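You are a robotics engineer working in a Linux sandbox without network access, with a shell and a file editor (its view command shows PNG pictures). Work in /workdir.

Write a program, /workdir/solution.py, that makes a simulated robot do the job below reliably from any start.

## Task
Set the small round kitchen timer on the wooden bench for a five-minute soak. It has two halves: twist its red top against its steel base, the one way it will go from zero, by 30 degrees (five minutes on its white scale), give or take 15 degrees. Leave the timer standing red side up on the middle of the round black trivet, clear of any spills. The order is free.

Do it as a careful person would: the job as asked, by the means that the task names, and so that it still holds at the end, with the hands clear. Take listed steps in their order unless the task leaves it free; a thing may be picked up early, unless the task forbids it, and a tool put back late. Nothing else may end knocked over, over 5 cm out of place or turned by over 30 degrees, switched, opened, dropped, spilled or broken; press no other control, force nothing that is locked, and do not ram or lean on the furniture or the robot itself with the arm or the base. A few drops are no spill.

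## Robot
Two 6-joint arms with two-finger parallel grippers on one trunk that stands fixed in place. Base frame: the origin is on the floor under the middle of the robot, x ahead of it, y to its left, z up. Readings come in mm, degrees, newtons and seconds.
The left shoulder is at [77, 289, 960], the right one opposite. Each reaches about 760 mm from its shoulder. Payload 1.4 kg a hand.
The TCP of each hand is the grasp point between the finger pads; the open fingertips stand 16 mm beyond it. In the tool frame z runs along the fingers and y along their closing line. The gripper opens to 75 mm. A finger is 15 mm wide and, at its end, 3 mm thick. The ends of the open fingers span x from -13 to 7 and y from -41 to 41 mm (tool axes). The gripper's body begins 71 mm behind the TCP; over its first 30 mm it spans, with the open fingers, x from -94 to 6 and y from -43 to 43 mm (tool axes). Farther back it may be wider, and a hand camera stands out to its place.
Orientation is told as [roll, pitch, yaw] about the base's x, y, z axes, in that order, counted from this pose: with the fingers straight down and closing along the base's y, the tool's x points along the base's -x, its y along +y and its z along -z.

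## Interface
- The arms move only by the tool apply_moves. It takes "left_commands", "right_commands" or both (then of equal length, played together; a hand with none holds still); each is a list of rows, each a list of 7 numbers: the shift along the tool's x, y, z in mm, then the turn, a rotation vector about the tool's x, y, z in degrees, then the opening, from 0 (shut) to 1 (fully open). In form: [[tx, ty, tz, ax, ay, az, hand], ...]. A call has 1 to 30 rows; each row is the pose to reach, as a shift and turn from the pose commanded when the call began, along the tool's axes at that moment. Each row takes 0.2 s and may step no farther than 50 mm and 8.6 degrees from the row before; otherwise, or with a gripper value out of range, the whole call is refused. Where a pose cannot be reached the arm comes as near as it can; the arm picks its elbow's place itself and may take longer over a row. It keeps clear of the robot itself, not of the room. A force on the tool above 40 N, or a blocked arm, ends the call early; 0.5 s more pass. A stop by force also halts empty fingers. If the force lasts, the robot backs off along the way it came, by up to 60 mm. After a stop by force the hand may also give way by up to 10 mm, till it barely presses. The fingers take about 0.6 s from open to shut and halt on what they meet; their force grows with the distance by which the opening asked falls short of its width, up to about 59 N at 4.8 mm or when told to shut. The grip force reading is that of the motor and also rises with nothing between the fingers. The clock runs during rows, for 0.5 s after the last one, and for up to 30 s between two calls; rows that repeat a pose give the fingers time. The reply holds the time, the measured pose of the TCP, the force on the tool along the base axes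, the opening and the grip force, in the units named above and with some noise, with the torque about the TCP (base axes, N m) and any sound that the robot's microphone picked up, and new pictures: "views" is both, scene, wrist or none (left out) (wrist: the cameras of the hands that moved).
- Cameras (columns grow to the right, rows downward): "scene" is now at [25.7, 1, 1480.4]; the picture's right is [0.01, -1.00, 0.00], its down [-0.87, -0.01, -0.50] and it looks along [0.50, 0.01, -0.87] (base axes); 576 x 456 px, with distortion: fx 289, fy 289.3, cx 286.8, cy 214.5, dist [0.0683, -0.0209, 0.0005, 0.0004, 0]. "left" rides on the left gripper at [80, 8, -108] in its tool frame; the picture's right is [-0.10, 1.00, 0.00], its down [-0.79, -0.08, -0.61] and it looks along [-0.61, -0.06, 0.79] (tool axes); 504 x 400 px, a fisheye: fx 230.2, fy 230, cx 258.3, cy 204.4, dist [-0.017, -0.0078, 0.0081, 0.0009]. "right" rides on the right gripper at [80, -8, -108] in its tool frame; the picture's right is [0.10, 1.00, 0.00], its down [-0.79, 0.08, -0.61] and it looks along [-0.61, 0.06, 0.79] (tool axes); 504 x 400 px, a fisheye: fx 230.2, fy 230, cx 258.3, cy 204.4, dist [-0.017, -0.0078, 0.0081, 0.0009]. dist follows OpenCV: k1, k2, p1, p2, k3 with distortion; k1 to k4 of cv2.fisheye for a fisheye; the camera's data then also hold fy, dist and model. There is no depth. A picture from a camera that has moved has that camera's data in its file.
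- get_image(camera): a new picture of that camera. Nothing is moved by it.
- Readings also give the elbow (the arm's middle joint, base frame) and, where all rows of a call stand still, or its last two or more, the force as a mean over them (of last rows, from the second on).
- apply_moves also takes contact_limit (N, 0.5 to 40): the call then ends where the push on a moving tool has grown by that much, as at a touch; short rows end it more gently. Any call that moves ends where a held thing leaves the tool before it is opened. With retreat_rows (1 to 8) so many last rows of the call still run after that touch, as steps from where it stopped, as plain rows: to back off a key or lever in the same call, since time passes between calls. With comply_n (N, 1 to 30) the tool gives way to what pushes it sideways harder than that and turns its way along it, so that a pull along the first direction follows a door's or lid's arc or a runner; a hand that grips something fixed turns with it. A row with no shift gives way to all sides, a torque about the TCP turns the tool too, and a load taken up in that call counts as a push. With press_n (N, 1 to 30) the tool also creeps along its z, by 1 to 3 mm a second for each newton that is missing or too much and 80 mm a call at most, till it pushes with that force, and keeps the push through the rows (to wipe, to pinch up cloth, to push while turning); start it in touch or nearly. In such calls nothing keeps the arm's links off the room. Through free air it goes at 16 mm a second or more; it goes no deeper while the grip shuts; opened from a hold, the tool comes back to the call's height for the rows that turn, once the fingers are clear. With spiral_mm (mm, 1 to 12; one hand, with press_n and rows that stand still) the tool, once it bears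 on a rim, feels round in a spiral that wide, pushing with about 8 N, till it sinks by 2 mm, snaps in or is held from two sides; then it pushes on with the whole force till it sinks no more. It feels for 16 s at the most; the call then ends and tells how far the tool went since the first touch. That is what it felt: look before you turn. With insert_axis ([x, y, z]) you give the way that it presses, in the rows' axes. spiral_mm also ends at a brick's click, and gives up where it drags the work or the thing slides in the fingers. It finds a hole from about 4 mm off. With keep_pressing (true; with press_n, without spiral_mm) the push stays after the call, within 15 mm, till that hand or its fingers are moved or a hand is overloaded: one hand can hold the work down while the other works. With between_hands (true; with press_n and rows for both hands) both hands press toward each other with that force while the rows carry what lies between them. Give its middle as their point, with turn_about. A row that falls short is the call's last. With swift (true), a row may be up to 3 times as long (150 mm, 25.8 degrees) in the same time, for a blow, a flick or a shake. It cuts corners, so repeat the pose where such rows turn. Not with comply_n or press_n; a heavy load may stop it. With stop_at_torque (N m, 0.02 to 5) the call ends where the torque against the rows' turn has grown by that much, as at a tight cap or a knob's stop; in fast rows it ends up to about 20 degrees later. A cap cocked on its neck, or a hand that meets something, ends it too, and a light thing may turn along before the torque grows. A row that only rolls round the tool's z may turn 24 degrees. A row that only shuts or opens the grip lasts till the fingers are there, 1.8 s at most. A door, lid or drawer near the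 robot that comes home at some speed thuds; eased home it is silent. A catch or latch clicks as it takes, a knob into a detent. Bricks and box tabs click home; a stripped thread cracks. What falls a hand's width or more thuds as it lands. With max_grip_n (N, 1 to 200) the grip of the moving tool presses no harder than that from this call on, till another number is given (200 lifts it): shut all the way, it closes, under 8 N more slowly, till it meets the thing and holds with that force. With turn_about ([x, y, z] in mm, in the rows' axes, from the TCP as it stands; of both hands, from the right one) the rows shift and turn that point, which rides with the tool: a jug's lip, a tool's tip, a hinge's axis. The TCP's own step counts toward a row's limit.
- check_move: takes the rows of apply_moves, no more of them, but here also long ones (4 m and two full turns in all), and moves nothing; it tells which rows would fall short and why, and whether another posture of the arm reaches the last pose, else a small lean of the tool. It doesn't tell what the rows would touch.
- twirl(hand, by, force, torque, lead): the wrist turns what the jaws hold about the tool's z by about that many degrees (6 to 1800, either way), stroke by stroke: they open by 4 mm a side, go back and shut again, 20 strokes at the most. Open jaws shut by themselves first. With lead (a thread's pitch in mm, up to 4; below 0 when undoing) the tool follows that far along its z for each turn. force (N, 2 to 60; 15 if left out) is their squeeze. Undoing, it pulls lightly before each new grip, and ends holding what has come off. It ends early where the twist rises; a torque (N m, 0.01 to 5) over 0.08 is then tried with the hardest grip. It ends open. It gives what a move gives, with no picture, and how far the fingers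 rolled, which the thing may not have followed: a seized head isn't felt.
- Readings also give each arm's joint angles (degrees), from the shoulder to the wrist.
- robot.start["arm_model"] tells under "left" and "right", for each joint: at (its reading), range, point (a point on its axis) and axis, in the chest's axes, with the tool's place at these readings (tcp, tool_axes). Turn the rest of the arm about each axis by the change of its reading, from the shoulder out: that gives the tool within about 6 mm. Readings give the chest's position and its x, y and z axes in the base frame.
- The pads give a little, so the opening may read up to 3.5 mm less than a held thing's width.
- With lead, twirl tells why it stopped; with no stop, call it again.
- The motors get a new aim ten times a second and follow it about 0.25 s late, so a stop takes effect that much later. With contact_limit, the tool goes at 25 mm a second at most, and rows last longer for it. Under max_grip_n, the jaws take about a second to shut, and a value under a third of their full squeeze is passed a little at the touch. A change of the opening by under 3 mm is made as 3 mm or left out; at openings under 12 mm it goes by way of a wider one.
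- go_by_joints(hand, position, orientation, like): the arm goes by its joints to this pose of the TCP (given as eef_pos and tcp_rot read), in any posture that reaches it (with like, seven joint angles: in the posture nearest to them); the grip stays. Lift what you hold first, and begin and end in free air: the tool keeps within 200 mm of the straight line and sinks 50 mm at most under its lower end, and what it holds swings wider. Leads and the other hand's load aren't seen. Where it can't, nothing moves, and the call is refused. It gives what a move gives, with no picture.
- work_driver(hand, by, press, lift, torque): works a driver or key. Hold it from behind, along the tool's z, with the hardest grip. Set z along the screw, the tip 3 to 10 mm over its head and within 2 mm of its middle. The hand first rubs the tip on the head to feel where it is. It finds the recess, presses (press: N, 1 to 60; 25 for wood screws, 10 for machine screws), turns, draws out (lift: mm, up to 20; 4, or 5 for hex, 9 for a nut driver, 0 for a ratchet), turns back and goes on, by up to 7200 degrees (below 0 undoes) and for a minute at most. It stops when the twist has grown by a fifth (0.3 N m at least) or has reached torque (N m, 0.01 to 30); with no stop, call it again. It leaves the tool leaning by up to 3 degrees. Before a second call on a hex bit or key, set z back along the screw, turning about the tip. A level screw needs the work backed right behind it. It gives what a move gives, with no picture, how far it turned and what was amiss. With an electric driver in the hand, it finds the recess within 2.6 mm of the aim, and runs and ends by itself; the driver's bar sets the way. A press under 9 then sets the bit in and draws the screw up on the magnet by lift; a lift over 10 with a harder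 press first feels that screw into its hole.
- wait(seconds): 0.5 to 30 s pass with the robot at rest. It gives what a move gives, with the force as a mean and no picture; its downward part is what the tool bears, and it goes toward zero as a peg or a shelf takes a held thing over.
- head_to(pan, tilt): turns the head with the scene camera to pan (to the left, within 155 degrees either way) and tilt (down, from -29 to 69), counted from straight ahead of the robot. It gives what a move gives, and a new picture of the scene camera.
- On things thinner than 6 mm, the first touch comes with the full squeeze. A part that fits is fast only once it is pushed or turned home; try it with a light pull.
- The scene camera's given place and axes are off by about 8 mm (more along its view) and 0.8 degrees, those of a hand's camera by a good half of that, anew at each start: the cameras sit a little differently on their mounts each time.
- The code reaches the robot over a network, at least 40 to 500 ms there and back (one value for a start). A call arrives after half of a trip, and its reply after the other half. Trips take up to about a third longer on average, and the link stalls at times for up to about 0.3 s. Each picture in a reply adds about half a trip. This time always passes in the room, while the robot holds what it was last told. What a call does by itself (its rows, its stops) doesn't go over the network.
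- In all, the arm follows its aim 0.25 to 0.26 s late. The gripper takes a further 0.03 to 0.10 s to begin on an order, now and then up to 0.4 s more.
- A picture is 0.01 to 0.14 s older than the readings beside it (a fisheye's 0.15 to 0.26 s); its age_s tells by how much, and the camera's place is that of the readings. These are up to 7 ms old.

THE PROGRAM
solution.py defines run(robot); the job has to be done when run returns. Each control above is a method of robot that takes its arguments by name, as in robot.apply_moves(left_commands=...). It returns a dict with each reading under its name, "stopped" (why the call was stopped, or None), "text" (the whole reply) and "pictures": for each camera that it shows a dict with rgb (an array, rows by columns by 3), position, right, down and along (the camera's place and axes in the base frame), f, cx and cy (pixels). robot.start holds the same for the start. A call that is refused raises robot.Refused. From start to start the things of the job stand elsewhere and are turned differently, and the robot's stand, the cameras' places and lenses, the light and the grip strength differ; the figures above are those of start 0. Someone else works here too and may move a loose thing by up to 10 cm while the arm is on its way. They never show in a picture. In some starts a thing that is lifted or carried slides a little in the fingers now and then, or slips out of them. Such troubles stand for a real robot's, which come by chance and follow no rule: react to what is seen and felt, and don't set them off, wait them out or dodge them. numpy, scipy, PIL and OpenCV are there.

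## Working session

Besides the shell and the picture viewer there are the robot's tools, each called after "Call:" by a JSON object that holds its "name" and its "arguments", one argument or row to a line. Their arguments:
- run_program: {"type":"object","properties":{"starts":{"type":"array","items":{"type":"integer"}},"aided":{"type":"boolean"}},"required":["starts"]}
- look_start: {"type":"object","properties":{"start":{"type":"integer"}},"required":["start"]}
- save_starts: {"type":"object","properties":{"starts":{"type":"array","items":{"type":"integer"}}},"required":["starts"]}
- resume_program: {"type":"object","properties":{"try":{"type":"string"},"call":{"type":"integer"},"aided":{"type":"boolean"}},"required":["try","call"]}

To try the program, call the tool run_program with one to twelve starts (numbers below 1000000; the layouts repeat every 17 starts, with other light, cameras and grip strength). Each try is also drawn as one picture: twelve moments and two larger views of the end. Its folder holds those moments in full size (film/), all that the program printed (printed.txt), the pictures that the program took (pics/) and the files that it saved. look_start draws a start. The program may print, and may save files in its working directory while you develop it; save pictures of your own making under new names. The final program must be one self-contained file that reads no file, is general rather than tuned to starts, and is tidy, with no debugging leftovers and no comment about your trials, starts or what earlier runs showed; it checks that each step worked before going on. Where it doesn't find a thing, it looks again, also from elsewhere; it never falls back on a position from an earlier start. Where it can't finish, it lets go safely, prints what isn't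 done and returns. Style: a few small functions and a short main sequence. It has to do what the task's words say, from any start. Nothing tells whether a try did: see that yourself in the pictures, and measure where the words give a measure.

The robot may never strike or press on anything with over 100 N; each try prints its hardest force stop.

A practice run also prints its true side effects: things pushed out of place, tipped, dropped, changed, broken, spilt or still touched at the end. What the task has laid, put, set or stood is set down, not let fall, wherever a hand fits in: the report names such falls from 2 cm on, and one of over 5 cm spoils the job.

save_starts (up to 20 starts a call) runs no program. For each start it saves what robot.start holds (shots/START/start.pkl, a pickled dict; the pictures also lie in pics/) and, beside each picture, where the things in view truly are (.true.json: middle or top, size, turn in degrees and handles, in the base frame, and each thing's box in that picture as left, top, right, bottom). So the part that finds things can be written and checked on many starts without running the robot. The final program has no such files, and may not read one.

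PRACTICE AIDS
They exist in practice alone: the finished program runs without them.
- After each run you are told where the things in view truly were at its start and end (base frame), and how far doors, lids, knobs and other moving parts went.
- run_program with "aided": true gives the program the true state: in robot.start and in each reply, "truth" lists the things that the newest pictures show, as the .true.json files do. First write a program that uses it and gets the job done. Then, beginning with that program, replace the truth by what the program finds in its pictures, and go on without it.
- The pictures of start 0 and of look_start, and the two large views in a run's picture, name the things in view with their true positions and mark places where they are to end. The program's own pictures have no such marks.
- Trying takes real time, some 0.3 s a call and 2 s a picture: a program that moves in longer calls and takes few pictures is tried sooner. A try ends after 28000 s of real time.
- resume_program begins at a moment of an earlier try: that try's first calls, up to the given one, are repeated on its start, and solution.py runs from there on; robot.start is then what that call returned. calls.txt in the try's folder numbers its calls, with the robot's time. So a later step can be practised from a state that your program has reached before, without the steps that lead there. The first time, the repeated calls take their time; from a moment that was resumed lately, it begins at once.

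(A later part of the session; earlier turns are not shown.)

```bash
cd /workdir && sed -n 330,760p solution.py
```

```text
    def tilt_for(self, place, beyond=0.0):
        """The least tilt of the fingers that lets the hand reach this place, or so far beyond."""
        return (apart(place, self.shoulder) + beyond - UPRIGHT_REACH) / REACH_PER_TILT

    def follow(self, poses, look=False):
        """Command these poses one after another; tell whether the call ran as asked."""
        back, settling = self.aim_axes.T, poses[-1:] * 2 if look else []
        rows = [[*back @ (point - self.aim), *turn_of(back @ axes), self.opening]
                for point, axes in poses + settling]
        self.note(self.robot.apply_moves(**{f"{self.name}_commands": np.array(rows).tolist()},
                                         views="wrist" if look else "none"))
        whole = not self.reply["stopped"] and "out of reach" not in self.reply["text"]
        self.aim, self.aim_axes = poses[-1] if whole else (self.tcp, self.axes)
        return whole

    def command(self, point, axes, step=30.0, turn_step=6.0, look=False):
        """Command this pose along a straight line."""
        shift, turn = point - self.aim, turn_of(axes @ self.aim_axes.T)
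        count = max(np.linalg.norm(shift) / step, np.linalg.norm(turn) / turn_step, 1)
        shares = np.linspace(0, 1, min(int(np.ceil(count)), 28) + 1)[1:]
        poses = [(self.aim + s * shift, turned(s * turn) @ self.aim_axes) for s in shares]
        return self.follow(poses, look)

    def approach(self, point, axes):
        """Come to this pose from above, so that the arm lags the same way each time, and look."""
        if self.aim[2] - point[2] < 2.5 * apart(self.aim, point):
            self.command(point + 40 * UP, axes)
        self.command(point, axes, step=12, look=True)

    def corrected(self, shift, axes=None):
        """The pose to command so that the hand, as it is read, shifts thus and takes these axes."""
        turn = np.eye(3) if axes is None else axes @ self.axes.T
        return self.aim + shift, turn @ self.aim_axes

    def steer(self, shift, axes=None, **how):
        return self.command(*self.corrected(shift, axes), **how)

    def set_opening(self, opening, look=False):
        self.opening = opening
        self.steer(np.zeros(3), look=look)

    def check_hold(self):
        if not -15 < self.reply[f"{self.name}_gripper_width"] - 2 * TIMER_RADIUS < 6:
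            raise Mishap("the timer is not between the fingers")

    def let_go(self):
        """Ease off, open, and rise clear of whatever is between the fingers."""
        self.command(self.tcp, self.axes)
        self.set_opening(1.0)
        self.command(self.tcp + 60 * UP, self.axes, step=15)

    def park(self):
        """Withdraw to the side, out of the head camera's view of the bench."""
        rest = np.array([300, np.sign(self.shoulder[1]) * 380, 1000])
        if np.linalg.norm(self.tcp - rest) < 30:
            return
        if self.opening < 1 or self.tcp[2] < BENCH + 110:
            self.let_go()
        self.command(rest, posture(0, 0), look=self.camera_shift is None)
        self.calibrate()

    def linkage(self, bends=0.0):
        """The tool's place and turn, and how each joint moves it, with the joints bent further."""
        angles = np.array(self.reply[f"{self.name}_joint angles"]) - self.model["at"] + bends
        points, axes = np.array(self.model["point"]), np.array(self.model["axis"])
        turn, offset = np.eye(3), np.zeros(3)
        for k, angle in enumerate(angles):
            points[k], axes[k] = turn @ points[k] + offset, turn @ axes[k]
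            step = turned(axes[k] * angle)
            turn, offset = step @ turn, points[k] + step @ (offset - points[k])
        tcp = turn @ self.model["tcp"] + offset
        return tcp, turn, np.cross(axes, tcp - points)

    def give(self, force):
        """The shifts and turns of the command by which the soft joints build up this force."""
        tcp, turn, levers = self.linkage()
        bends = np.degrees(levers @ force / 1000 / JOINT_STIFFNESS)
        bends *= min(1, MOST_BEND / np.abs(bends).max())
        bent = (self.linkage(share * bends) for share in np.linspace(0, 1, 11))
        return [(bent_tcp - tcp, bent_turn @ turn.T) for bent_tcp, bent_turn, _ in bent]

    def view(self):
        shift = np.zeros(3) if self.camera_shift is None else self.axes @ self.camera_shift
        return View(self.reply["pictures"][self.name], shift)

    def calibrate(self):
        """Find how the camera truly sits from the open fingertips, the same in every picture."""
        if self.camera_shift is not None:
            return
        view = self.view()
        self.brightest = np.maximum(self.brightest, view.rgb[..., 0])
        sight = FINGERTIP - self.axes.T @ (view.origin - self.tcp)
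        side = np.array([0.0, 1.0, 0.0])
        down = unit(np.cross(sight, side))
        outwards, downwards = np.arange(20, 70, 0.25), np.arange(-18, 36, 0.25)
        corners = []
        for sign in (-1, 1):
            plane = FINGERTIP + sign * outwards[:, None] * side + downwards[:, None, None] * down
            patch = sample(self.brightest, view.pixels(self.tcp + plane @ self.axes.T))
            corners.append(finger_corner(patch, outwards, downwards))
        if None in corners or abs(corners[0][1] - corners[1][1]) > 2:
            return
        (left, left_tip), (right, right_tip) = corners
        seen = sight + side * (right - left) / 2 + down * (left_tip + right_tip) / 2
        self.camera_shift = sight - seen * FINGER_GAP / (left + right)


# ---------------------------------------------------------------- handling the timer

GRIP = 54.0                     # height of the grasp point over the timer's foot
TOP_GRIP = 57.5                 # the same, with the fingertips well clear of the steel base
HOVER = 45.0                    # height of the open hand over the grasp point while it looks
CARRY = 35.0                    # height of the carried timer over the bench
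PRESS = 15.0                    # newtons on the base that keep it from turning along
LEVEL = 13.0                    # a smaller lean of the timer may be just the hand's own
EASY_TILT = 40.0                # a hand that needs more may leave the timer to the other one
MOST_TILT = 54.0                # with more, the hand's camera comes too near the bench
DOUBT = 50.0                    # how far a thing may be from where the head camera saw it


def sight_timer(hand):
    hand.calibrate()
    timer = find_timer(hand.view())
    if timer is None:
        raise Mishap("the timer is not where it was seen")
    return timer


def sight_trivet(hand, timer, place):
    """The trivet in the hand's picture, even if it has been moved from this place; or None."""
    view, near = hand.view(), range(-130, 131, 10)
    view.blank_out(surface(timer, [(TIMER_RADIUS, 0), *CAP]))
    level = timer.upright if lean_of(timer) < LEVEL else np.eye(3)
    return find_trivet(view, [*place[:2], BENCH] + grid(near, near, range(-16, 17, 8)), 27, level)


def hover(hand, timer, yaw, tilt, height=HOVER):
    hand.approach(along(timer, GRIP) + height * UP, posture(yaw, tilt, timer.upright[:, 2]))
    return sight_timer(hand)


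def inspect(hand, place):
    """Look at the timer from close by, going round it till the pointer shows."""
    timer = Body(place, np.eye(3))
    from_afar = [(0, 2 * HOVER)] if apart(hand.tcp, place) > 40 else []
    for side, height in from_afar + [(0, HOVER), (1, HOVER), (-1, HOVER)]:
        need = hand.tilt_for(timer.foot)
        tilt = np.clip(need + 7, 30, MOST_TILT)
        yaw = hand.facing(timer.foot) + side * swing(need, tilt)
        timer = hover(hand, timer, yaw, tilt, height)
        if height == HOVER:
            dial = read_dial(hand.view(), timer)
            if dial or lean_of(timer) > LEVEL:
                break
    return timer, *(dial or (None, None))


def grasp(hand, timer, yaw, tilt, grip):
    """Steer the open fingers down round the red top by the camera, and shut them."""
    place = timer.foot
    timer = hover(hand, timer, yaw, tilt)
    if hand.camera_shift is None:
        raise Mishap("the fingertips cannot be made out")
    for attempt in range(10):
        if apart(timer.foot, place) > 30:
            raise Mishap("the timer has been moved")
        miss = timer.upright.T @ (hand.tcp - timer.foot) - grip * UP
        aside, above = apart(miss, 0), miss[2]
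        if aside < 4 + attempt / 3 and abs(above) < 2.5 + attempt / 6:
            hand.set_opening(0.0)
            hand.check_hold()
            return timer
        height = 35 if aside > 9 or attempt == 0 else 14 if above > 24 else 0
        axes = posture(yaw, tilt, timer.upright[:, 2]) if attempt == 0 else None
        hand.approach(*hand.corrected(along(timer, grip + height) - hand.tcp, axes))
        timer = sight_timer(hand)
    raise Mishap("the fingers do not get round the timer")


def twist(hand, timer, angle):
    """Turn the red top clockwise by this angle, pressing the base down so that it stays."""
    tilt = np.clip(hand.tilt_for(timer.foot) + 5, 15, MOST_TILT)
    timer = grasp(hand, timer, hand.facing(timer.foot) + angle / 2, tilt, TOP_GRIP)
    point, axes = hand.tcp, hand.axes
    twisted = turned(-angle * timer.upright[:, 2]) @ axes
    ramp = hand.give(-PRESS * UP)
    pressing = [(point + shift, bend @ axes) for shift, bend in ramp]
    easing = [(point + shift, bend @ twisted) for shift, bend in ramp[::-1]]
    if hand.follow(pressing) and hand.command(*easing[0], turn_step=3):
        hand.follow(easing)
    hand.let_go()


def lift(hand, height):
    for _ in range(4):
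        if hand.tcp[2] < height - 3:
            hand.steer((height - hand.tcp[2]) * UP, step=10)
            hand.check_hold()


def travel(hand, point, axes):
    """Carry the timer in short legs, making up for the arm's sag after each."""
    start, start_axes, turn = hand.tcp, hand.axes, turn_of(axes @ hand.axes.T)
    legs = int(max(np.linalg.norm(point - start) / 70, np.linalg.norm(turn) / 35)) + 1
    for share in np.arange(1, legs + 1) / legs:
        hand.steer(start + share * (point - start) - hand.tcp, turned(share * turn) @ start_axes,
                   step=15, look=share == 1)
        hand.check_hold()


def set_down(hand, target):
    """Lower the hand to about this point, at last in small steps, till the timer is borne."""
    for _ in range(20):
        before = hand.tcp[2]
        step = np.clip(before - target[2] - 6, 5, 15)
        hand.steer([*(target - hand.tcp)[:2].clip(-step / 2, step / 2), -step], step=5)
        hand.check_hold()
        stuck, lag = before - hand.tcp[2] < 0.4 * step, hand.tcp[2] - hand.aim[2]
        if stuck and lag > (2 if hand.tcp[2] < target[2] + 6 else 9):
            break
    place = hand.tcp - GRIP * UP
    hand.let_go()
    return place


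def centre_over(hand, place):
    """Bring the held timer over the trivet's middle; the point to lower the hand to, or None."""
    target = None
    for _ in range(5):
        timer = find_timer(hand.view())
        trivet = timer and sight_trivet(hand, timer, place)
        if trivet:
            place = trivet.foot
            target = hand.tcp - trivet.upright.T @ (timer.foot - place) + TRIVET_HEIGHT * UP
        if target is None or apart(target, hand.tcp) < 10:
            return target
        travel(hand, target + (CARRY - TRIVET_HEIGHT) * UP, hand.axes)
    return None


def carrying_angles(hand, timer, goal, doubt, turn):
    """The hand's tilt, first bearing and turn that come nearest to turning the timer so much."""
    needs = hand.tilt_for(timer.foot), hand.tilt_for(goal, doubt)
    tilt = np.clip(max(needs) + 7, 27, MOST_TILT)
    sweep = hand.facing(goal) - hand.facing(timer.foot)
    half = wrap(turn - sweep) / 2 * (lean_of(timer) < LEVEL)
    first, last = (np.clip(half, -swing(need, tilt), swing(need, tilt)) for need in needs)
    return tilt, hand.facing(timer.foot) - first, first + sweep + last


def carry(hand, timer, goal, on_trivet, turn):
    """Stand the timer at the goal, turning it on the way as far as the hand allows."""
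    tilt, yaw, turn = carrying_angles(hand, timer, goal, DOUBT * on_trivet, turn)
    timer = grasp(hand, timer, yaw, tilt, GRIP)
    home, home_axes = hand.tcp, hand.axes
    target = np.r_[goal[:2], home[2]]
    righting = turned(-0.6 * turn_of(timer.upright) * (lean_of(timer) > LEVEL))
    lift(hand, home[2] + CARRY)
    travel(hand, target + CARRY * UP, turned(turn * UP) @ righting @ home_axes)
    if on_trivet:
        target = centre_over(hand, goal)
    if target is None:
        travel(hand, home + CARRY * UP, home_axes)
        set_down(hand, home)
        raise Mishap("the trivet is not where it was seen")
    return set_down(hand, target)


# ---------------------------------------------------------------- the job

SETTING = 30.0                  # five minutes
SPARE = 4.0                     # the clockwork runs back a little before the job is over


def overviews(robot, hands):
    """Pictures of the whole bench, one after another from different places."""
    for pan, tilt in ((0, 58), (20, 48), (-20, 48)):
        yield View(robot.head_to(pan=pan, tilt=tilt)["pictures"]["scene"])
    for hand in hands:
        for y in (0.7 * hand.shoulder[1], 0):
            hand.command(np.array([350, y, 1000]), posture(0, 10), look=True)
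            hand.calibrate()
            yield hand.view()
        hand.park()


def survey(robot, hands):
    """Where the timer and the trivet are, and the bare places on the bench."""
    for hand in hands:
        hand.park()
    timer, trivet = None, None
    bench = grid(range(330, 760, 10), range(-450, 451, 10), BENCH)
    for view in overviews(robot, hands):
        if not timer:
            timer, timer_view = find_timer(view), view
        if not trivet:
            trivet, trivet_view = find_trivet(view, bench, 55), view
        if timer and trivet:
            place = standing_place(timer_view, timer, trivet)
            return place, trivet.foot, bare_places(trivet_view, timer, trivet)
    raise Mishap(f"the {'trivet' if timer else 'timer'} cannot be found")


def nearest(hands, place):
    return min(hands, key=lambda hand: hand.tilt_for(place))


def plan(hands, place, trivet, bare):
    """The hand to take the timer, and its goal: the trivet, or a bare place for handing it over."""
    def strain(hand, start, goal):
        return np.maximum(hand.tilt_for(start), hand.tilt_for(goal, DOUBT * (goal is trivet)))

    giver, taker = nearest(hands, place), nearest(hands, trivet)
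    if apart(place, trivet) < TRIVET_RADIUS:
        return taker, trivet
    carrier = min(hands, key=lambda hand: strain(hand, place, trivet))
    direct = strain(carrier, place, trivet)
    relayed = np.maximum(strain(giver, place, bare), strain(taker, bare, trivet))
    easier = relayed < direct - 7
    if direct < EASY_TILT or not easier.any():
        return carrier, trivet
    return giver, bare[easier][np.argmin((apart(bare, trivet) + 10 * relayed)[easier])]


def stands_centred(hand, timer, place):
    trivet = apart(timer.foot, place) < 130 and sight_trivet(hand, timer, place)
    if not trivet:
        return False
    miss = trivet.upright.T @ (timer.foot - trivet.foot) - TRIVET_HEIGHT * UP
    return np.linalg.norm(miss) < 15 and (trivet.upright.T @ timer.upright)[2, 2] > 0.98


def work(robot, hands, done):
    """Look at the timer and do what is due, till it is seen to be on the trivet and set."""
    place, trivet, bare = survey(robot, hands)
    for _ in range(8):
        hand, goal = plan(hands, place, trivet, bare)
        for other in set(hands) - {hand}:
            other.park()
        timer, pointer, setting = inspect(hand, place)
        as_planned, place = apart(timer.foot, place) < DOUBT, timer.foot
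        done["placed"] = stands_centred(hand, timer, trivet)
        done["set"] = pointer is not None and abs(setting - SETTING - SPARE / 2) < 6
        if all(done.values()):
            return
        if done["placed"] and pointer is not None:
            twist(hand, timer, SETTING + SPARE - setting)
        elif as_planned and hand.tilt_for(place) < MOST_TILT:
            in_sight = nearest(hands, trivet).facing(goal) + 180
            turn = 130 if pointer is None else in_sight - pointer
            place = carry(hand, timer, goal, goal is trivet, turn)
    raise Mishap("the steps do not lead to the end")


def confirm(robot, hands, done):
    """With the hands withdrawn, see that the timer still stands on the trivet's middle."""
    done["placed"] = False
    place, trivet, _ = survey(robot, hands)
    if apart(place, trivet) > 30:
        raise Mishap("the timer has left the middle of the trivet")


def run(robot):
    hands = [Hand(robot, name) for name in ("left", "right")]
    done = {"set": False, "placed": False}
    for _ in range(10):
        try:
            work(robot, hands, done)
            confirm(robot, hands, done)
            print("The timer is set to five minutes and stands on the middle of the trivet.")
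            return
        except (Mishap, robot.Refused) as mishap:
            print("Trouble:", mishap)
    for hand in hands:
        hand.park()
    missing = " or ".join(step for step in done if not done[step])
    print(f"Not done: the timer is not seen to be {missing}.")
```

Call:
{"name": "run_program", "arguments": {
  "starts": [102]
}}

```text
start 102: the program ran to its end; ended at 120 s after 53 calls; force stops 0; side effects: none; picture: runs/024_start102/film.png
truly, at the start (base frame, mm): dial middle [380.0, 21.0, 788.0], turned to 0.0 degrees (shut 0.0, open 355.0); kitchen timer middle [380.0, 21.0, 757.0], turned 91.0 degrees; trivet top [484.0, -146.0, 758.0], turned -77.0 degrees; trivet middle [484.0, -146.0, 749.0], turned -77.0 degrees; ladle middle [790.0, -170.0, 784.0], turned -178.0 degrees; hydrometer middle [775.0, -68.0, 747.0], turned 90.0 degrees
truly, at the end (base frame, mm): dial middle [487.0, -147.0, 806.0], turned to 30.7 degrees (shut 0.0, open 355.0); kitchen timer middle [487.0, -147.0, 775.0], turned -177.0 degrees; trivet top [484.0, -146.0, 758.0], turned -77.0 degrees; trivet middle [484.0, -146.0, 749.0], turned -77.0 degrees
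truly, parts that move: dial turns from 0 (shut) to 355 (open) degrees: 0 at the start, 0 to 33 on the way, 30.7 at the end
The timer is set to five minutes and stands on the middle of the trivet.
```

View /workdir/runs/024_start102/film.png

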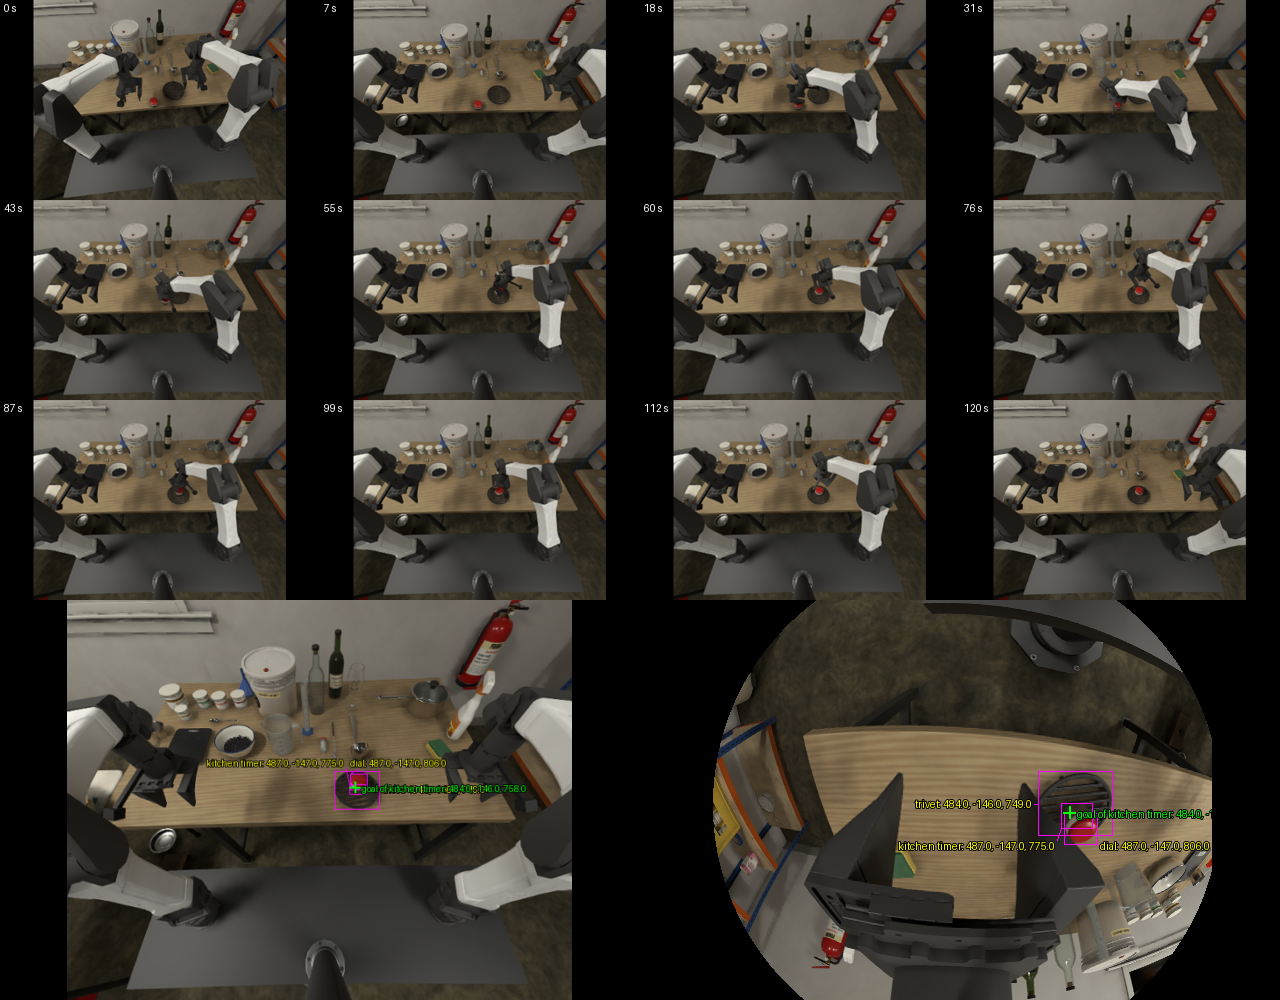

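Call:
{"name": "run_program", "arguments": {
  "starts": [103,104,105,106,107,108,109,110,111,112,113,114]
}}

```text
start 103: the program ran to its end; ended at 112 s after 59 calls; force stops 0; side effects: none; picture: runs/025_start103/film.png
truly, at the start (base frame, mm): dial middle [603.0, 133.0, 788.0], turned to 0.0 degrees (shut 0.0, open 355.0); kitchen timer middle [603.0, 133.0, 757.0], turned -163.0 degrees; trivet top [551.0, -78.0, 758.0], turned 29.0 degrees; trivet middle [551.0, -78.0, 749.0], turned 29.0 degrees
truly, at the end (base frame, mm): dial middle [561.0, -85.0, 806.0], turned to 31.5 degrees (shut 0.0, open 355.0); kitchen timer middle [561.0, -85.0, 775.0], turned -114.0 degrees; trivet top [551.0, -78.0, 758.0], turned 29.0 degrees
truly, parts that move: dial turns from 0 (shut) to 355 (open) degrees: 0 at the start, 0 to 33 on the way, 31.5 at the end
Trouble: the timer has been moved
The timer is set to five minutes and stands on the middle of the trivet.

start 104: the program ran to its end; ended at 146 s after 83 calls; force stops 0; side effects: none; picture: runs/025_start104/film.png
truly, at the start (base frame, mm): dial middle [523.0, 65.0, 788.0], turned to 0.0 degrees (shut 0.0, open 355.0); kitchen timer middle [523.0, 65.0, 757.0], turned -103.0 degrees; trivet top [485.0, -115.0, 758.0], turned -148.0 degrees; trivet middle [485.0, -115.0, 749.0], turned -148.0 degrees; measuring jug middle [730.0, 160.0, 812.0], turned -90.0 degrees; ladle middle [790.0, -170.0, 784.0], turned -178.0 degrees
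truly, at the end (base frame, mm): dial middle [491.0, -113.0, 806.0], turned to 31.8 degrees (shut 0.0, open 355.0); kitchen timer middle [491.0, -113.0, 775.0], turned -70.0 degrees; trivet top [485.0, -115.0, 758.0], turned -148.0 degrees; trivet middle [485.0, -115.0, 749.0], turned -148.0 degrees
truly, parts that move: dial turns from 0 (shut) to 355 (open) degrees: 0 at the start, 0 to 33 on the way, 31.8 at the end
Trouble: the timer has been moved
The timer is set to five minutes and stands on the middle of the trivet.

start 105: the program ran to its end; ended at 224 s after 103 calls; force stops 0; side effects: none; picture: runs/025_start105/film.png
truly, at the start (base frame, mm): dial middle [610.0, 210.0, 788.0], turned to 0.0 degrees (shut 0.0, open 355.0); kitchen timer middle [610.0, 210.0, 757.0], turned 65.0 degrees; trivet top [535.0, -89.0, 758.0], turned 126.0 degrees; trivet middle [535.0, -89.0, 749.0], turned 126.0 degrees
truly, at the end (base frame, mm): dial middle [544.0, -90.0, 806.0], turned to 28.2 degrees (shut 0.0, open 355.0); kitchen timer middle [544.0, -90.0, 775.0], turned -170.0 degrees; trivet top [535.0, -89.0, 758.0], turned 126.0 degrees; trivet middle [535.0, -89.0, 749.0], turned 126.0 degrees
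truly, parts that move: dial turns from 0 (shut) to 355 (open) degrees: 0 at the start, 0 to 30.6 on the way, 28.2 at the end; kitchen scale tare button slides from 0 (shut) to 2 (open) mm: -0 at the start, -0 to -0 on the way, -0 at the end
Trouble: the timer is not between the fingers
The timer is set to five minutes and stands on the middle of the trivet.

start 106: the program ran to its end; ended at 76 s after 44 calls; force stops 0; side effects: none; picture: runs/025_start106/film.png
truly, at the start (base frame, mm): dial middle [601.0, 188.0, 788.0], turned to 0.0 degrees (shut 0.0, open 355.0); kitchen timer middle [601.0, 188.0, 757.0], turned -166.0 degrees; trivet top [434.0, -11.0, 758.0], turned -98.0 degrees; trivet middle [434.0, -11.0, 749.0], turned -98.0 degrees; measuring jug middle [730.0, 260.0, 812.0], turned -90.0 degrees
truly, at the end (base frame, mm): dial middle [433.0, -9.0, 806.0], turned to 31.1 degrees (shut 0.0, open 355.0); kitchen timer middle [433.0, -9.0, 775.0], turned -131.0 degrees; trivet top [434.0, -11.0, 758.0], turned -98.0 degrees
truly, parts that move: dial turns from 0 (shut) to 355 (open) degrees: 0 at the start, 0 to 32.6 on the way, 31.1 at the end
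The timer is set to five minutes and stands on the middle of the trivet.

start 107: the program ran to its end; ended at 142 s after 83 calls; force stops 0; side effects: none; picture: runs/025_start107/film.png
truly, at the start (base frame, mm): dial middle [558.0, 174.0, 788.0], turned to 0.0 degrees (shut 0.0, open 355.0); kitchen timer middle [558.0, 174.0, 757.0], turned -170.0 degrees; trivet top [494.0, -147.0, 758.0], turned 130.0 degrees; trivet middle [494.0, -147.0, 749.0], turned 130.0 degrees
truly, at the end (base frame, mm): dial middle [500.0, -143.0, 806.0], turned to 30.9 degrees (shut 0.0, open 355.0); kitchen timer middle [500.0, -143.0, 775.0], turned -72.0 degrees; trivet top [494.0, -147.0, 758.0], turned 130.0 degrees; trivet middle [494.0, -147.0, 749.0], turned 130.0 degrees
truly, parts that move: dial turns from 0 (shut) to 355 (open) degrees: 0 at the start, 0 to 32.1 on the way, 30.9 at the end
Trouble: the timer has been moved
The timer is set to five minutes and stands on the middle of the trivet.

start 108: the program ran to its end; ended at 100 s after 49 calls; force stops 0; side effects: none; picture: runs/025_start108/film.png
truly, at the start (base frame, mm): dial middle [469.0, 175.0, 788.0], turned to 0.0 degrees (shut 0.0, open 355.0); kitchen timer middle [469.0, 175.0, 757.0], turned -49.0 degrees; trivet top [527.0, -54.0, 758.0], turned 178.0 degrees; trivet middle [527.0, -54.0, 749.0], turned 178.0 degrees
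truly, at the end (base frame, mm): dial middle [532.0, -53.0, 806.0], turned to 30.8 degrees (shut 0.0, open 355.0); kitchen timer middle [532.0, -53.0, 775.0], turned -60.0 degrees; trivet top [527.0, -54.0, 758.0], turned 178.0 degrees
truly, parts that move: dial turns from 0 (shut) to 355 (open) degrees: 0 at the start, 0 to 32.3 on the way, 30.8 at the end
The timer is set to five minutes and stands on the middle of the trivet.

start 109: the program ran to its end; ended at 104 s after 51 calls; force stops 0; side effects: none; picture: runs/025_start109/film.png
truly, at the start (base frame, mm): dial middle [630.0, 198.0, 788.0], turned to 0.0 degrees (shut 0.0, open 355.0); kitchen timer middle [630.0, 198.0, 757.0], turned -62.0 degrees; trivet top [543.0, -64.0, 758.0], turned 154.0 degrees; trivet middle [543.0, -64.0, 749.0], turned 154.0 degrees
truly, at the end (base frame, mm): dial middle [547.0, -69.0, 806.0], turned to 30.5 degrees (shut 0.0, open 355.0); kitchen timer middle [547.0, -69.0, 775.0], turned -63.0 degrees; trivet top [543.0, -64.0, 758.0], turned 154.0 degrees
truly, parts that move: dial turns from 0 (shut) to 355 (open) degrees: 0 at the start, 0 to 32.4 on the way, 30.5 at the end
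The timer is set to five minutes and stands on the middle of the trivet.

start 110: the program ran to its end; ended at 123 s after 73 calls; force stops 0; side effects: none; picture: runs/025_start110/film.png
truly, at the start (base frame, mm): dial middle [572.0, 173.0, 788.0], turned to 0.0 degrees (shut 0.0, open 355.0); kitchen timer middle [572.0, 173.0, 757.0], turned -122.0 degrees; trivet top [544.0, -174.0, 758.0], turned -25.0 degrees; trivet middle [544.0, -174.0, 749.0], turned -25.0 degrees; measuring jug middle [780.0, 210.0, 812.0], turned -90.0 degrees
truly, at the end (base frame, mm): dial middle [544.0, -175.0, 806.0], turned to 31.9 degrees (shut 0.0, open 355.0); kitchen timer middle [544.0, -175.0, 775.0], turned -77.0 degrees; trivet top [544.0, -174.0, 758.0], turned -25.0 degrees; trivet middle [544.0, -174.0, 749.0], turned -25.0 degrees
truly, parts that move: dial turns from 0 (shut) to 355 (open) degrees: 0 at the start, 0 to 33.1 on the way, 31.9 at the end
The timer is set to five minutes and stands on the middle of the trivet.

start 111: the program ran to its end; ended at 185 s after 99 calls; force stops 0; side effects: none; picture: runs/025_start111/film.png
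truly, at the start (base frame, mm): dial middle [402.0, 188.0, 788.0], turned to 0.0 degrees (shut 0.0, open 355.0); kitchen timer middle [402.0, 188.0, 757.0], turned 133.0 degrees; trivet top [474.0, -29.0, 758.0], turned -97.0 degrees; trivet middle [474.0, -29.0, 749.0], turned -97.0 degrees; ladle middle [790.0, -120.0, 784.0], turned -178.0 degrees; hydrometer middle [775.0, -18.0, 747.0], turned 90.0 degrees; airlock middle [705.0, 34.0, 758.0], turned 90.0 degrees
truly, at the end (base frame, mm): dial middle [473.0, -28.0, 806.0], turned to 30.3 degrees (shut 0.0, open 355.0); kitchen timer middle [473.0, -28.0, 775.0], turned -89.0 degrees; trivet top [474.0, -29.0, 758.0], turned -97.0 degrees
truly, parts that move: dial turns from 0 (shut) to 355 (open) degrees: 0 at the start, 0 to 31.8 on the way, 30.3 at the end; kitchen scale tare button slides from 0 (shut) to 2 (open) mm: -0 at the start, -0 to -0 on the way, -0 at the end
Trouble: the timer is not between the fingers
The timer is set to five minutes and stands on the middle of the trivet.

start 112: the program ran to its end; ended at 97 s after 53 calls; force stops 0; side effects: none; picture: runs/025_start112/film.png
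truly, at the start (base frame, mm): dial middle [424.0, 128.0, 788.0], turned to 0.0 degrees (shut 0.0, open 355.0); kitchen timer middle [424.0, 128.0, 757.0], turned -161.0 degrees; trivet top [443.0, -83.0, 758.0], turned -118.0 degrees; trivet middle [443.0, -83.0, 749.0], turned -118.0 degrees; ladle middle [790.0, -70.0, 784.0], turned -178.0 degrees
truly, at the end (base frame, mm): dial middle [448.0, -83.0, 806.0], turned to 32.4 degrees (shut 0.0, open 355.0); kitchen timer middle [448.0, -83.0, 775.0], turned -73.0 degrees; trivet top [443.0, -83.0, 758.0], turned -118.0 degrees; trivet middle [443.0, -83.0, 749.0], turned -118.0 degrees
truly, parts that move: dial turns from 0 (shut) to 355 (open) degrees: 0 at the start, 0 to 33.5 on the way, 32.4 at the end
The timer is set to five minutes and stands on the middle of the trivet.

start 113: the program ran to its end; ended at 223 s after 115 calls; force stops 0; side effects: none; picture: runs/025_start113/film.png
truly, at the start (base frame, mm): dial middle [623.0, 30.0, 788.0], turned to 0.0 degrees (shut 0.0, open 355.0); kitchen timer middle [623.0, 30.0, 757.0], turned -28.0 degrees; trivet top [498.0, -148.0, 758.0], turned -149.0 degrees; trivet middle [498.0, -148.0, 749.0], turned -149.0 degrees
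truly, at the end (base frame, mm): dial middle [504.0, -147.0, 806.0], turned to 31.3 degrees (shut 0.0, open 355.0); kitchen timer middle [504.0, -147.0, 775.0], turned -147.0 degrees; trivet top [498.0, -148.0, 758.0], turned -149.0 degrees; trivet middle [498.0, -148.0, 749.0], turned -149.0 degrees
truly, parts that move: dial turns from 0 (shut) to 355 (open) degrees: 0 at the start, 0 to 33.6 on the way, 31.3 at the end
The timer is set to five minutes and stands on the middle of the trivet.

start 114: the program ran to its end; ended at 80 s after 45 calls; force stops 0; side effects: none; picture: runs/025_start114/film.png
truly, at the start (base frame, mm): dial middle [572.0, 48.0, 788.0], turned to 0.0 degrees (shut 0.0, open 355.0); kitchen timer middle [572.0, 48.0, 757.0], turned -43.0 degrees; trivet top [484.0, -170.0, 758.0], turned -26.0 degrees; trivet middle [484.0, -170.0, 749.0], turned -26.0 degrees
truly, at the end (base frame, mm): dial middle [490.0, -169.0, 806.0], turned to 31.3 degrees (shut 0.0, open 355.0); kitchen timer middle [490.0, -169.0, 775.0], turned -73.0 degrees; trivet top [484.0, -170.0, 758.0], turned -26.0 degrees; trivet middle [484.0, -170.0, 749.0], turned -26.0 degrees
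truly, parts that move: dial turns from 0 (shut) to 355 (open) degrees: 0 at the start, 0 to 32.6 on the way, 31.3 at the end
The timer is set to five minutes and stands on the middle of the trivet.
```

```bash
cd /workdir && cat dev/p1_vision.py dev/p2_hand.py dev/p3_job.py | cmp - solution.py && echo same && ls runs | tail -14 && ls runs/025_start113 && cut -c1-170 runs/025_start113/calls.txt
```

```text
same
023_start45
024_start102
025_start103
025_start104
025_start105
025_start106
025_start107
025_start108
025_start109
025_start110
025_start111
025_start112
025_start113
025_start114
calls.txt
film
film.png
pics
printed.txt
solution.py
1 2.9 s apply_moves
2 6.0 s apply_moves
3 7.4 s head_to
4 12.0 s apply_moves
5 14.0 s apply_moves
6 15.1 s apply_moves
7 17.0 s apply_moves
8 18.9 s apply_moves
9 20.9 s apply_moves
10 23.6 s apply_moves
11 25.5 s apply_moves
12 26.8 s apply_moves
13 28.8 s apply_moves
14 30.5 s apply_moves
15 32.3 s apply_moves
16 34.1 s apply_moves
17 35.5 s apply_moves
18 37.5 s apply_moves
19 39.3 s apply_moves
20 40.9 s apply_moves
21 42.4 s apply_moves
22 43.4 s apply_moves
23 45.1 s apply_moves
24 46.8 s apply_moves
25 49.0 s apply_moves
26 50.6 s apply_moves
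27 52.2 s apply_moves
28 53.7 s apply_moves
29 54.9 s apply_moves
30 56.0 s apply_moves
31 57.1 s apply_moves
32 58.1 s apply_moves
33 59.2 s apply_moves
34 61.0 s apply_moves
35 61.9 s apply_moves
36 62.8 s apply_moves
37 64.4 s apply_moves
38 67.9 s apply_moves
39 71.9 s apply_moves
40 73.8 s apply_moves
41 75.9 s apply_moves
42 77.8 s apply_moves
43 79.7 s apply_moves
44 82.7 s apply_moves
45 84.6 s apply_moves
46 86.2 s apply_moves
47 88.1 s apply_moves
48 89.8 s apply_moves
49 91.6 s apply_moves
50 93.4 s apply_moves
51 95.2 s apply_moves
52 96.8 s apply_moves
53 98.3 s apply_moves
54 99.9 s apply_moves
55 101.4 s apply_moves
56 103.3 s apply_moves
57 105.3 s apply_moves
58 107.0 s apply_moves
59 108.2 s apply_moves
60 109.3 s apply_moves
61 110.4 s apply_moves
62 111.6 s apply_moves
63 112.5 s apply_moves
64 113.7 s apply_moves
65 115.4 s apply_moves
66 118.3 s apply_moves
67 121.3 s apply_moves
68 123.2 s apply_moves
69 128.2 s apply_moves
70 130.2 s apply_moves
71 131.8 s apply_moves
72 133.8 s apply_moves
73 135.5 s apply_moves
74 137.2 s apply_moves
75 138.9 s apply_moves
76 140.7 s apply_moves
77 142.3 s apply_moves
78 143.6 s apply_moves
79 145.6 s apply_moves
80 147.5 s apply_moves
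81 149.8 s apply_moves
82 152.1 s apply_moves
83 153.8 s apply_moves
84 155.0 s apply_moves
85 156.1 s apply_moves
86 157.2 s apply_moves
87 158.4 s apply_moves
88 159.3 s apply_moves
89 160.5 s apply_moves
90 162.2 s apply_moves
91 165.0 s apply_moves
92 167.9 s apply_moves
93 169.8 s apply_moves
94 175.0 s apply_moves
95 176.9 s apply_moves
96 180.8 s apply_moves
97 182.8 s apply_moves
98 183.9 s apply_moves
99 185.8 s apply_moves
100 187.6 s apply_moves
101 189.2 s apply_moves
102 191.1 s apply_moves
103 194.0 s apply_moves
104 197.1 s apply_moves
105 200.1 s apply_moves
106 201.0 s apply_moves
107 202.2 s apply_moves
108 203.9 s apply_moves
109 205.8 s apply_moves
110 208.8 s apply_moves
111 210.8 s apply_moves
112 215.8 s apply_moves
113 217.8 s apply_moves
114 221.5 s apply_moves
115 222.7 s head_to
```

View /workdir/runs/025_start113/film.png

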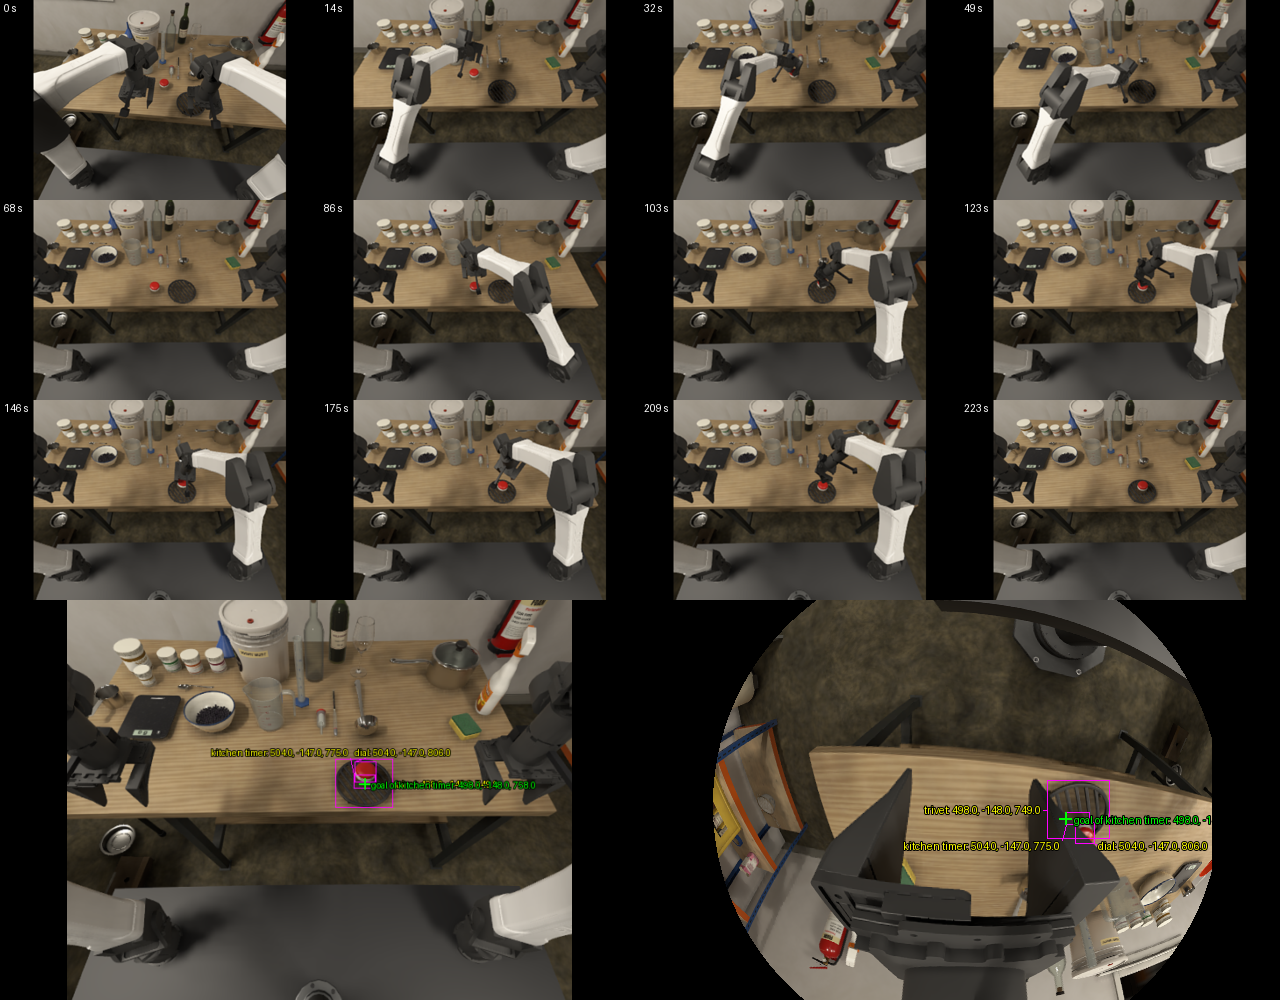

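View /workdir/runs/025_start105/film.png

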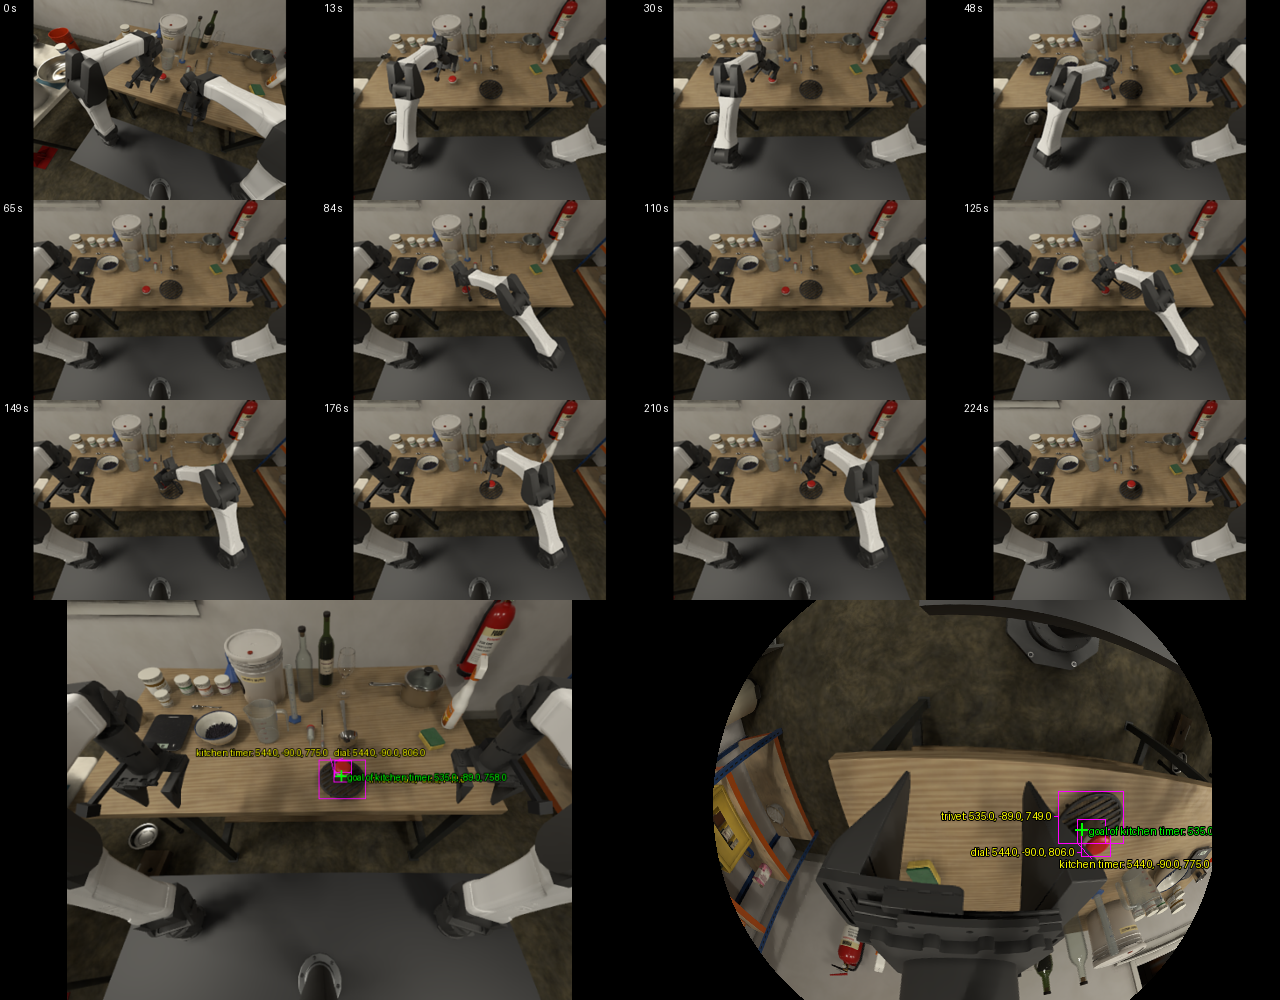

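```bash
cd /workdir && for s in 105 111; do echo == $s; cat runs/025_start$s/printed.txt; grep -n head_to runs/025_start$s/calls.txt; ls runs/025_start$s/pics | grep png | tr '\n' ' '; echo; done; cat runs/025_start105/pics/$(ls runs/025_start105/pics | grep json | sed -n 8p)
```

```text
== 105
Trouble: the timer is not between the fingers
The timer is set to five minutes and stands on the middle of the trivet.
3:3 6.9 s head_to
53:53 110.9 s head_to
103:103 223.8 s head_to
000_left.png 000_right.png 000_scene.png 004_scene.png 006_left.png 008_left.png 010_left.png 013_left.png 016_left.png 017_left.png 019_left.png 020_left.png 028_left.png 046_right.png 048_right.png 050_right.png 053_right.png 056_right.png 057_right.png 059_right.png 060_right.png 071_scene.png 073_right.png 075_right.png 077_right.png 080_right.png 083_right.png 084_right.png 085_right.png 086_right.png 094_right.png 104_right.png 107_right.png 110_right.png 112_right.png 113_right.png 115_right.png 116_right.png 125_right.png 128_right.png 130_right.png 133_scene.png 
== 111
Trouble: the timer is not between the fingers
The timer is set to five minutes and stands on the middle of the trivet.
3:3 5.8 s head_to
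29:29 58.7 s head_to
99:99 185.2 s head_to
000_left.png 000_right.png 000_scene.png 002_right.png 003_scene.png 005_left.png 006_left.png 009_left.png 012_left.png 014_left.png 017_left.png 020_left.png 022_left.png 023_left.png 025_left.png 026_left.png 036_scene.png 038_left.png 039_left.png 042_left.png 045_left.png 047_left.png 048_left.png 050_left.png 051_left.png 060_left.png 071_right.png 072_right.png 075_right.png 078_right.png 080_right.png 081_right.png 083_right.png 084_right.png 091_right.png 092_right.png 100_right.png 103_right.png 104_right.png 105_right.png 106_right.png 116_right.png 122_scene.png 
{"position": [521.8, 286.0, 896.6], "right": [0.6815, 0.728, 0.0756], "down": [0.1903, -0.276, 0.9421], "along": [0.7067, -0.6276, -0.3267], "f": 230.2, "cx": 258.3, "cy": 204.4, "fy": 230.0, "dist": [-0.017, -0.0078, 0.0081, 0.0009], "model": "fisheye", "age_s": 0.16}
```

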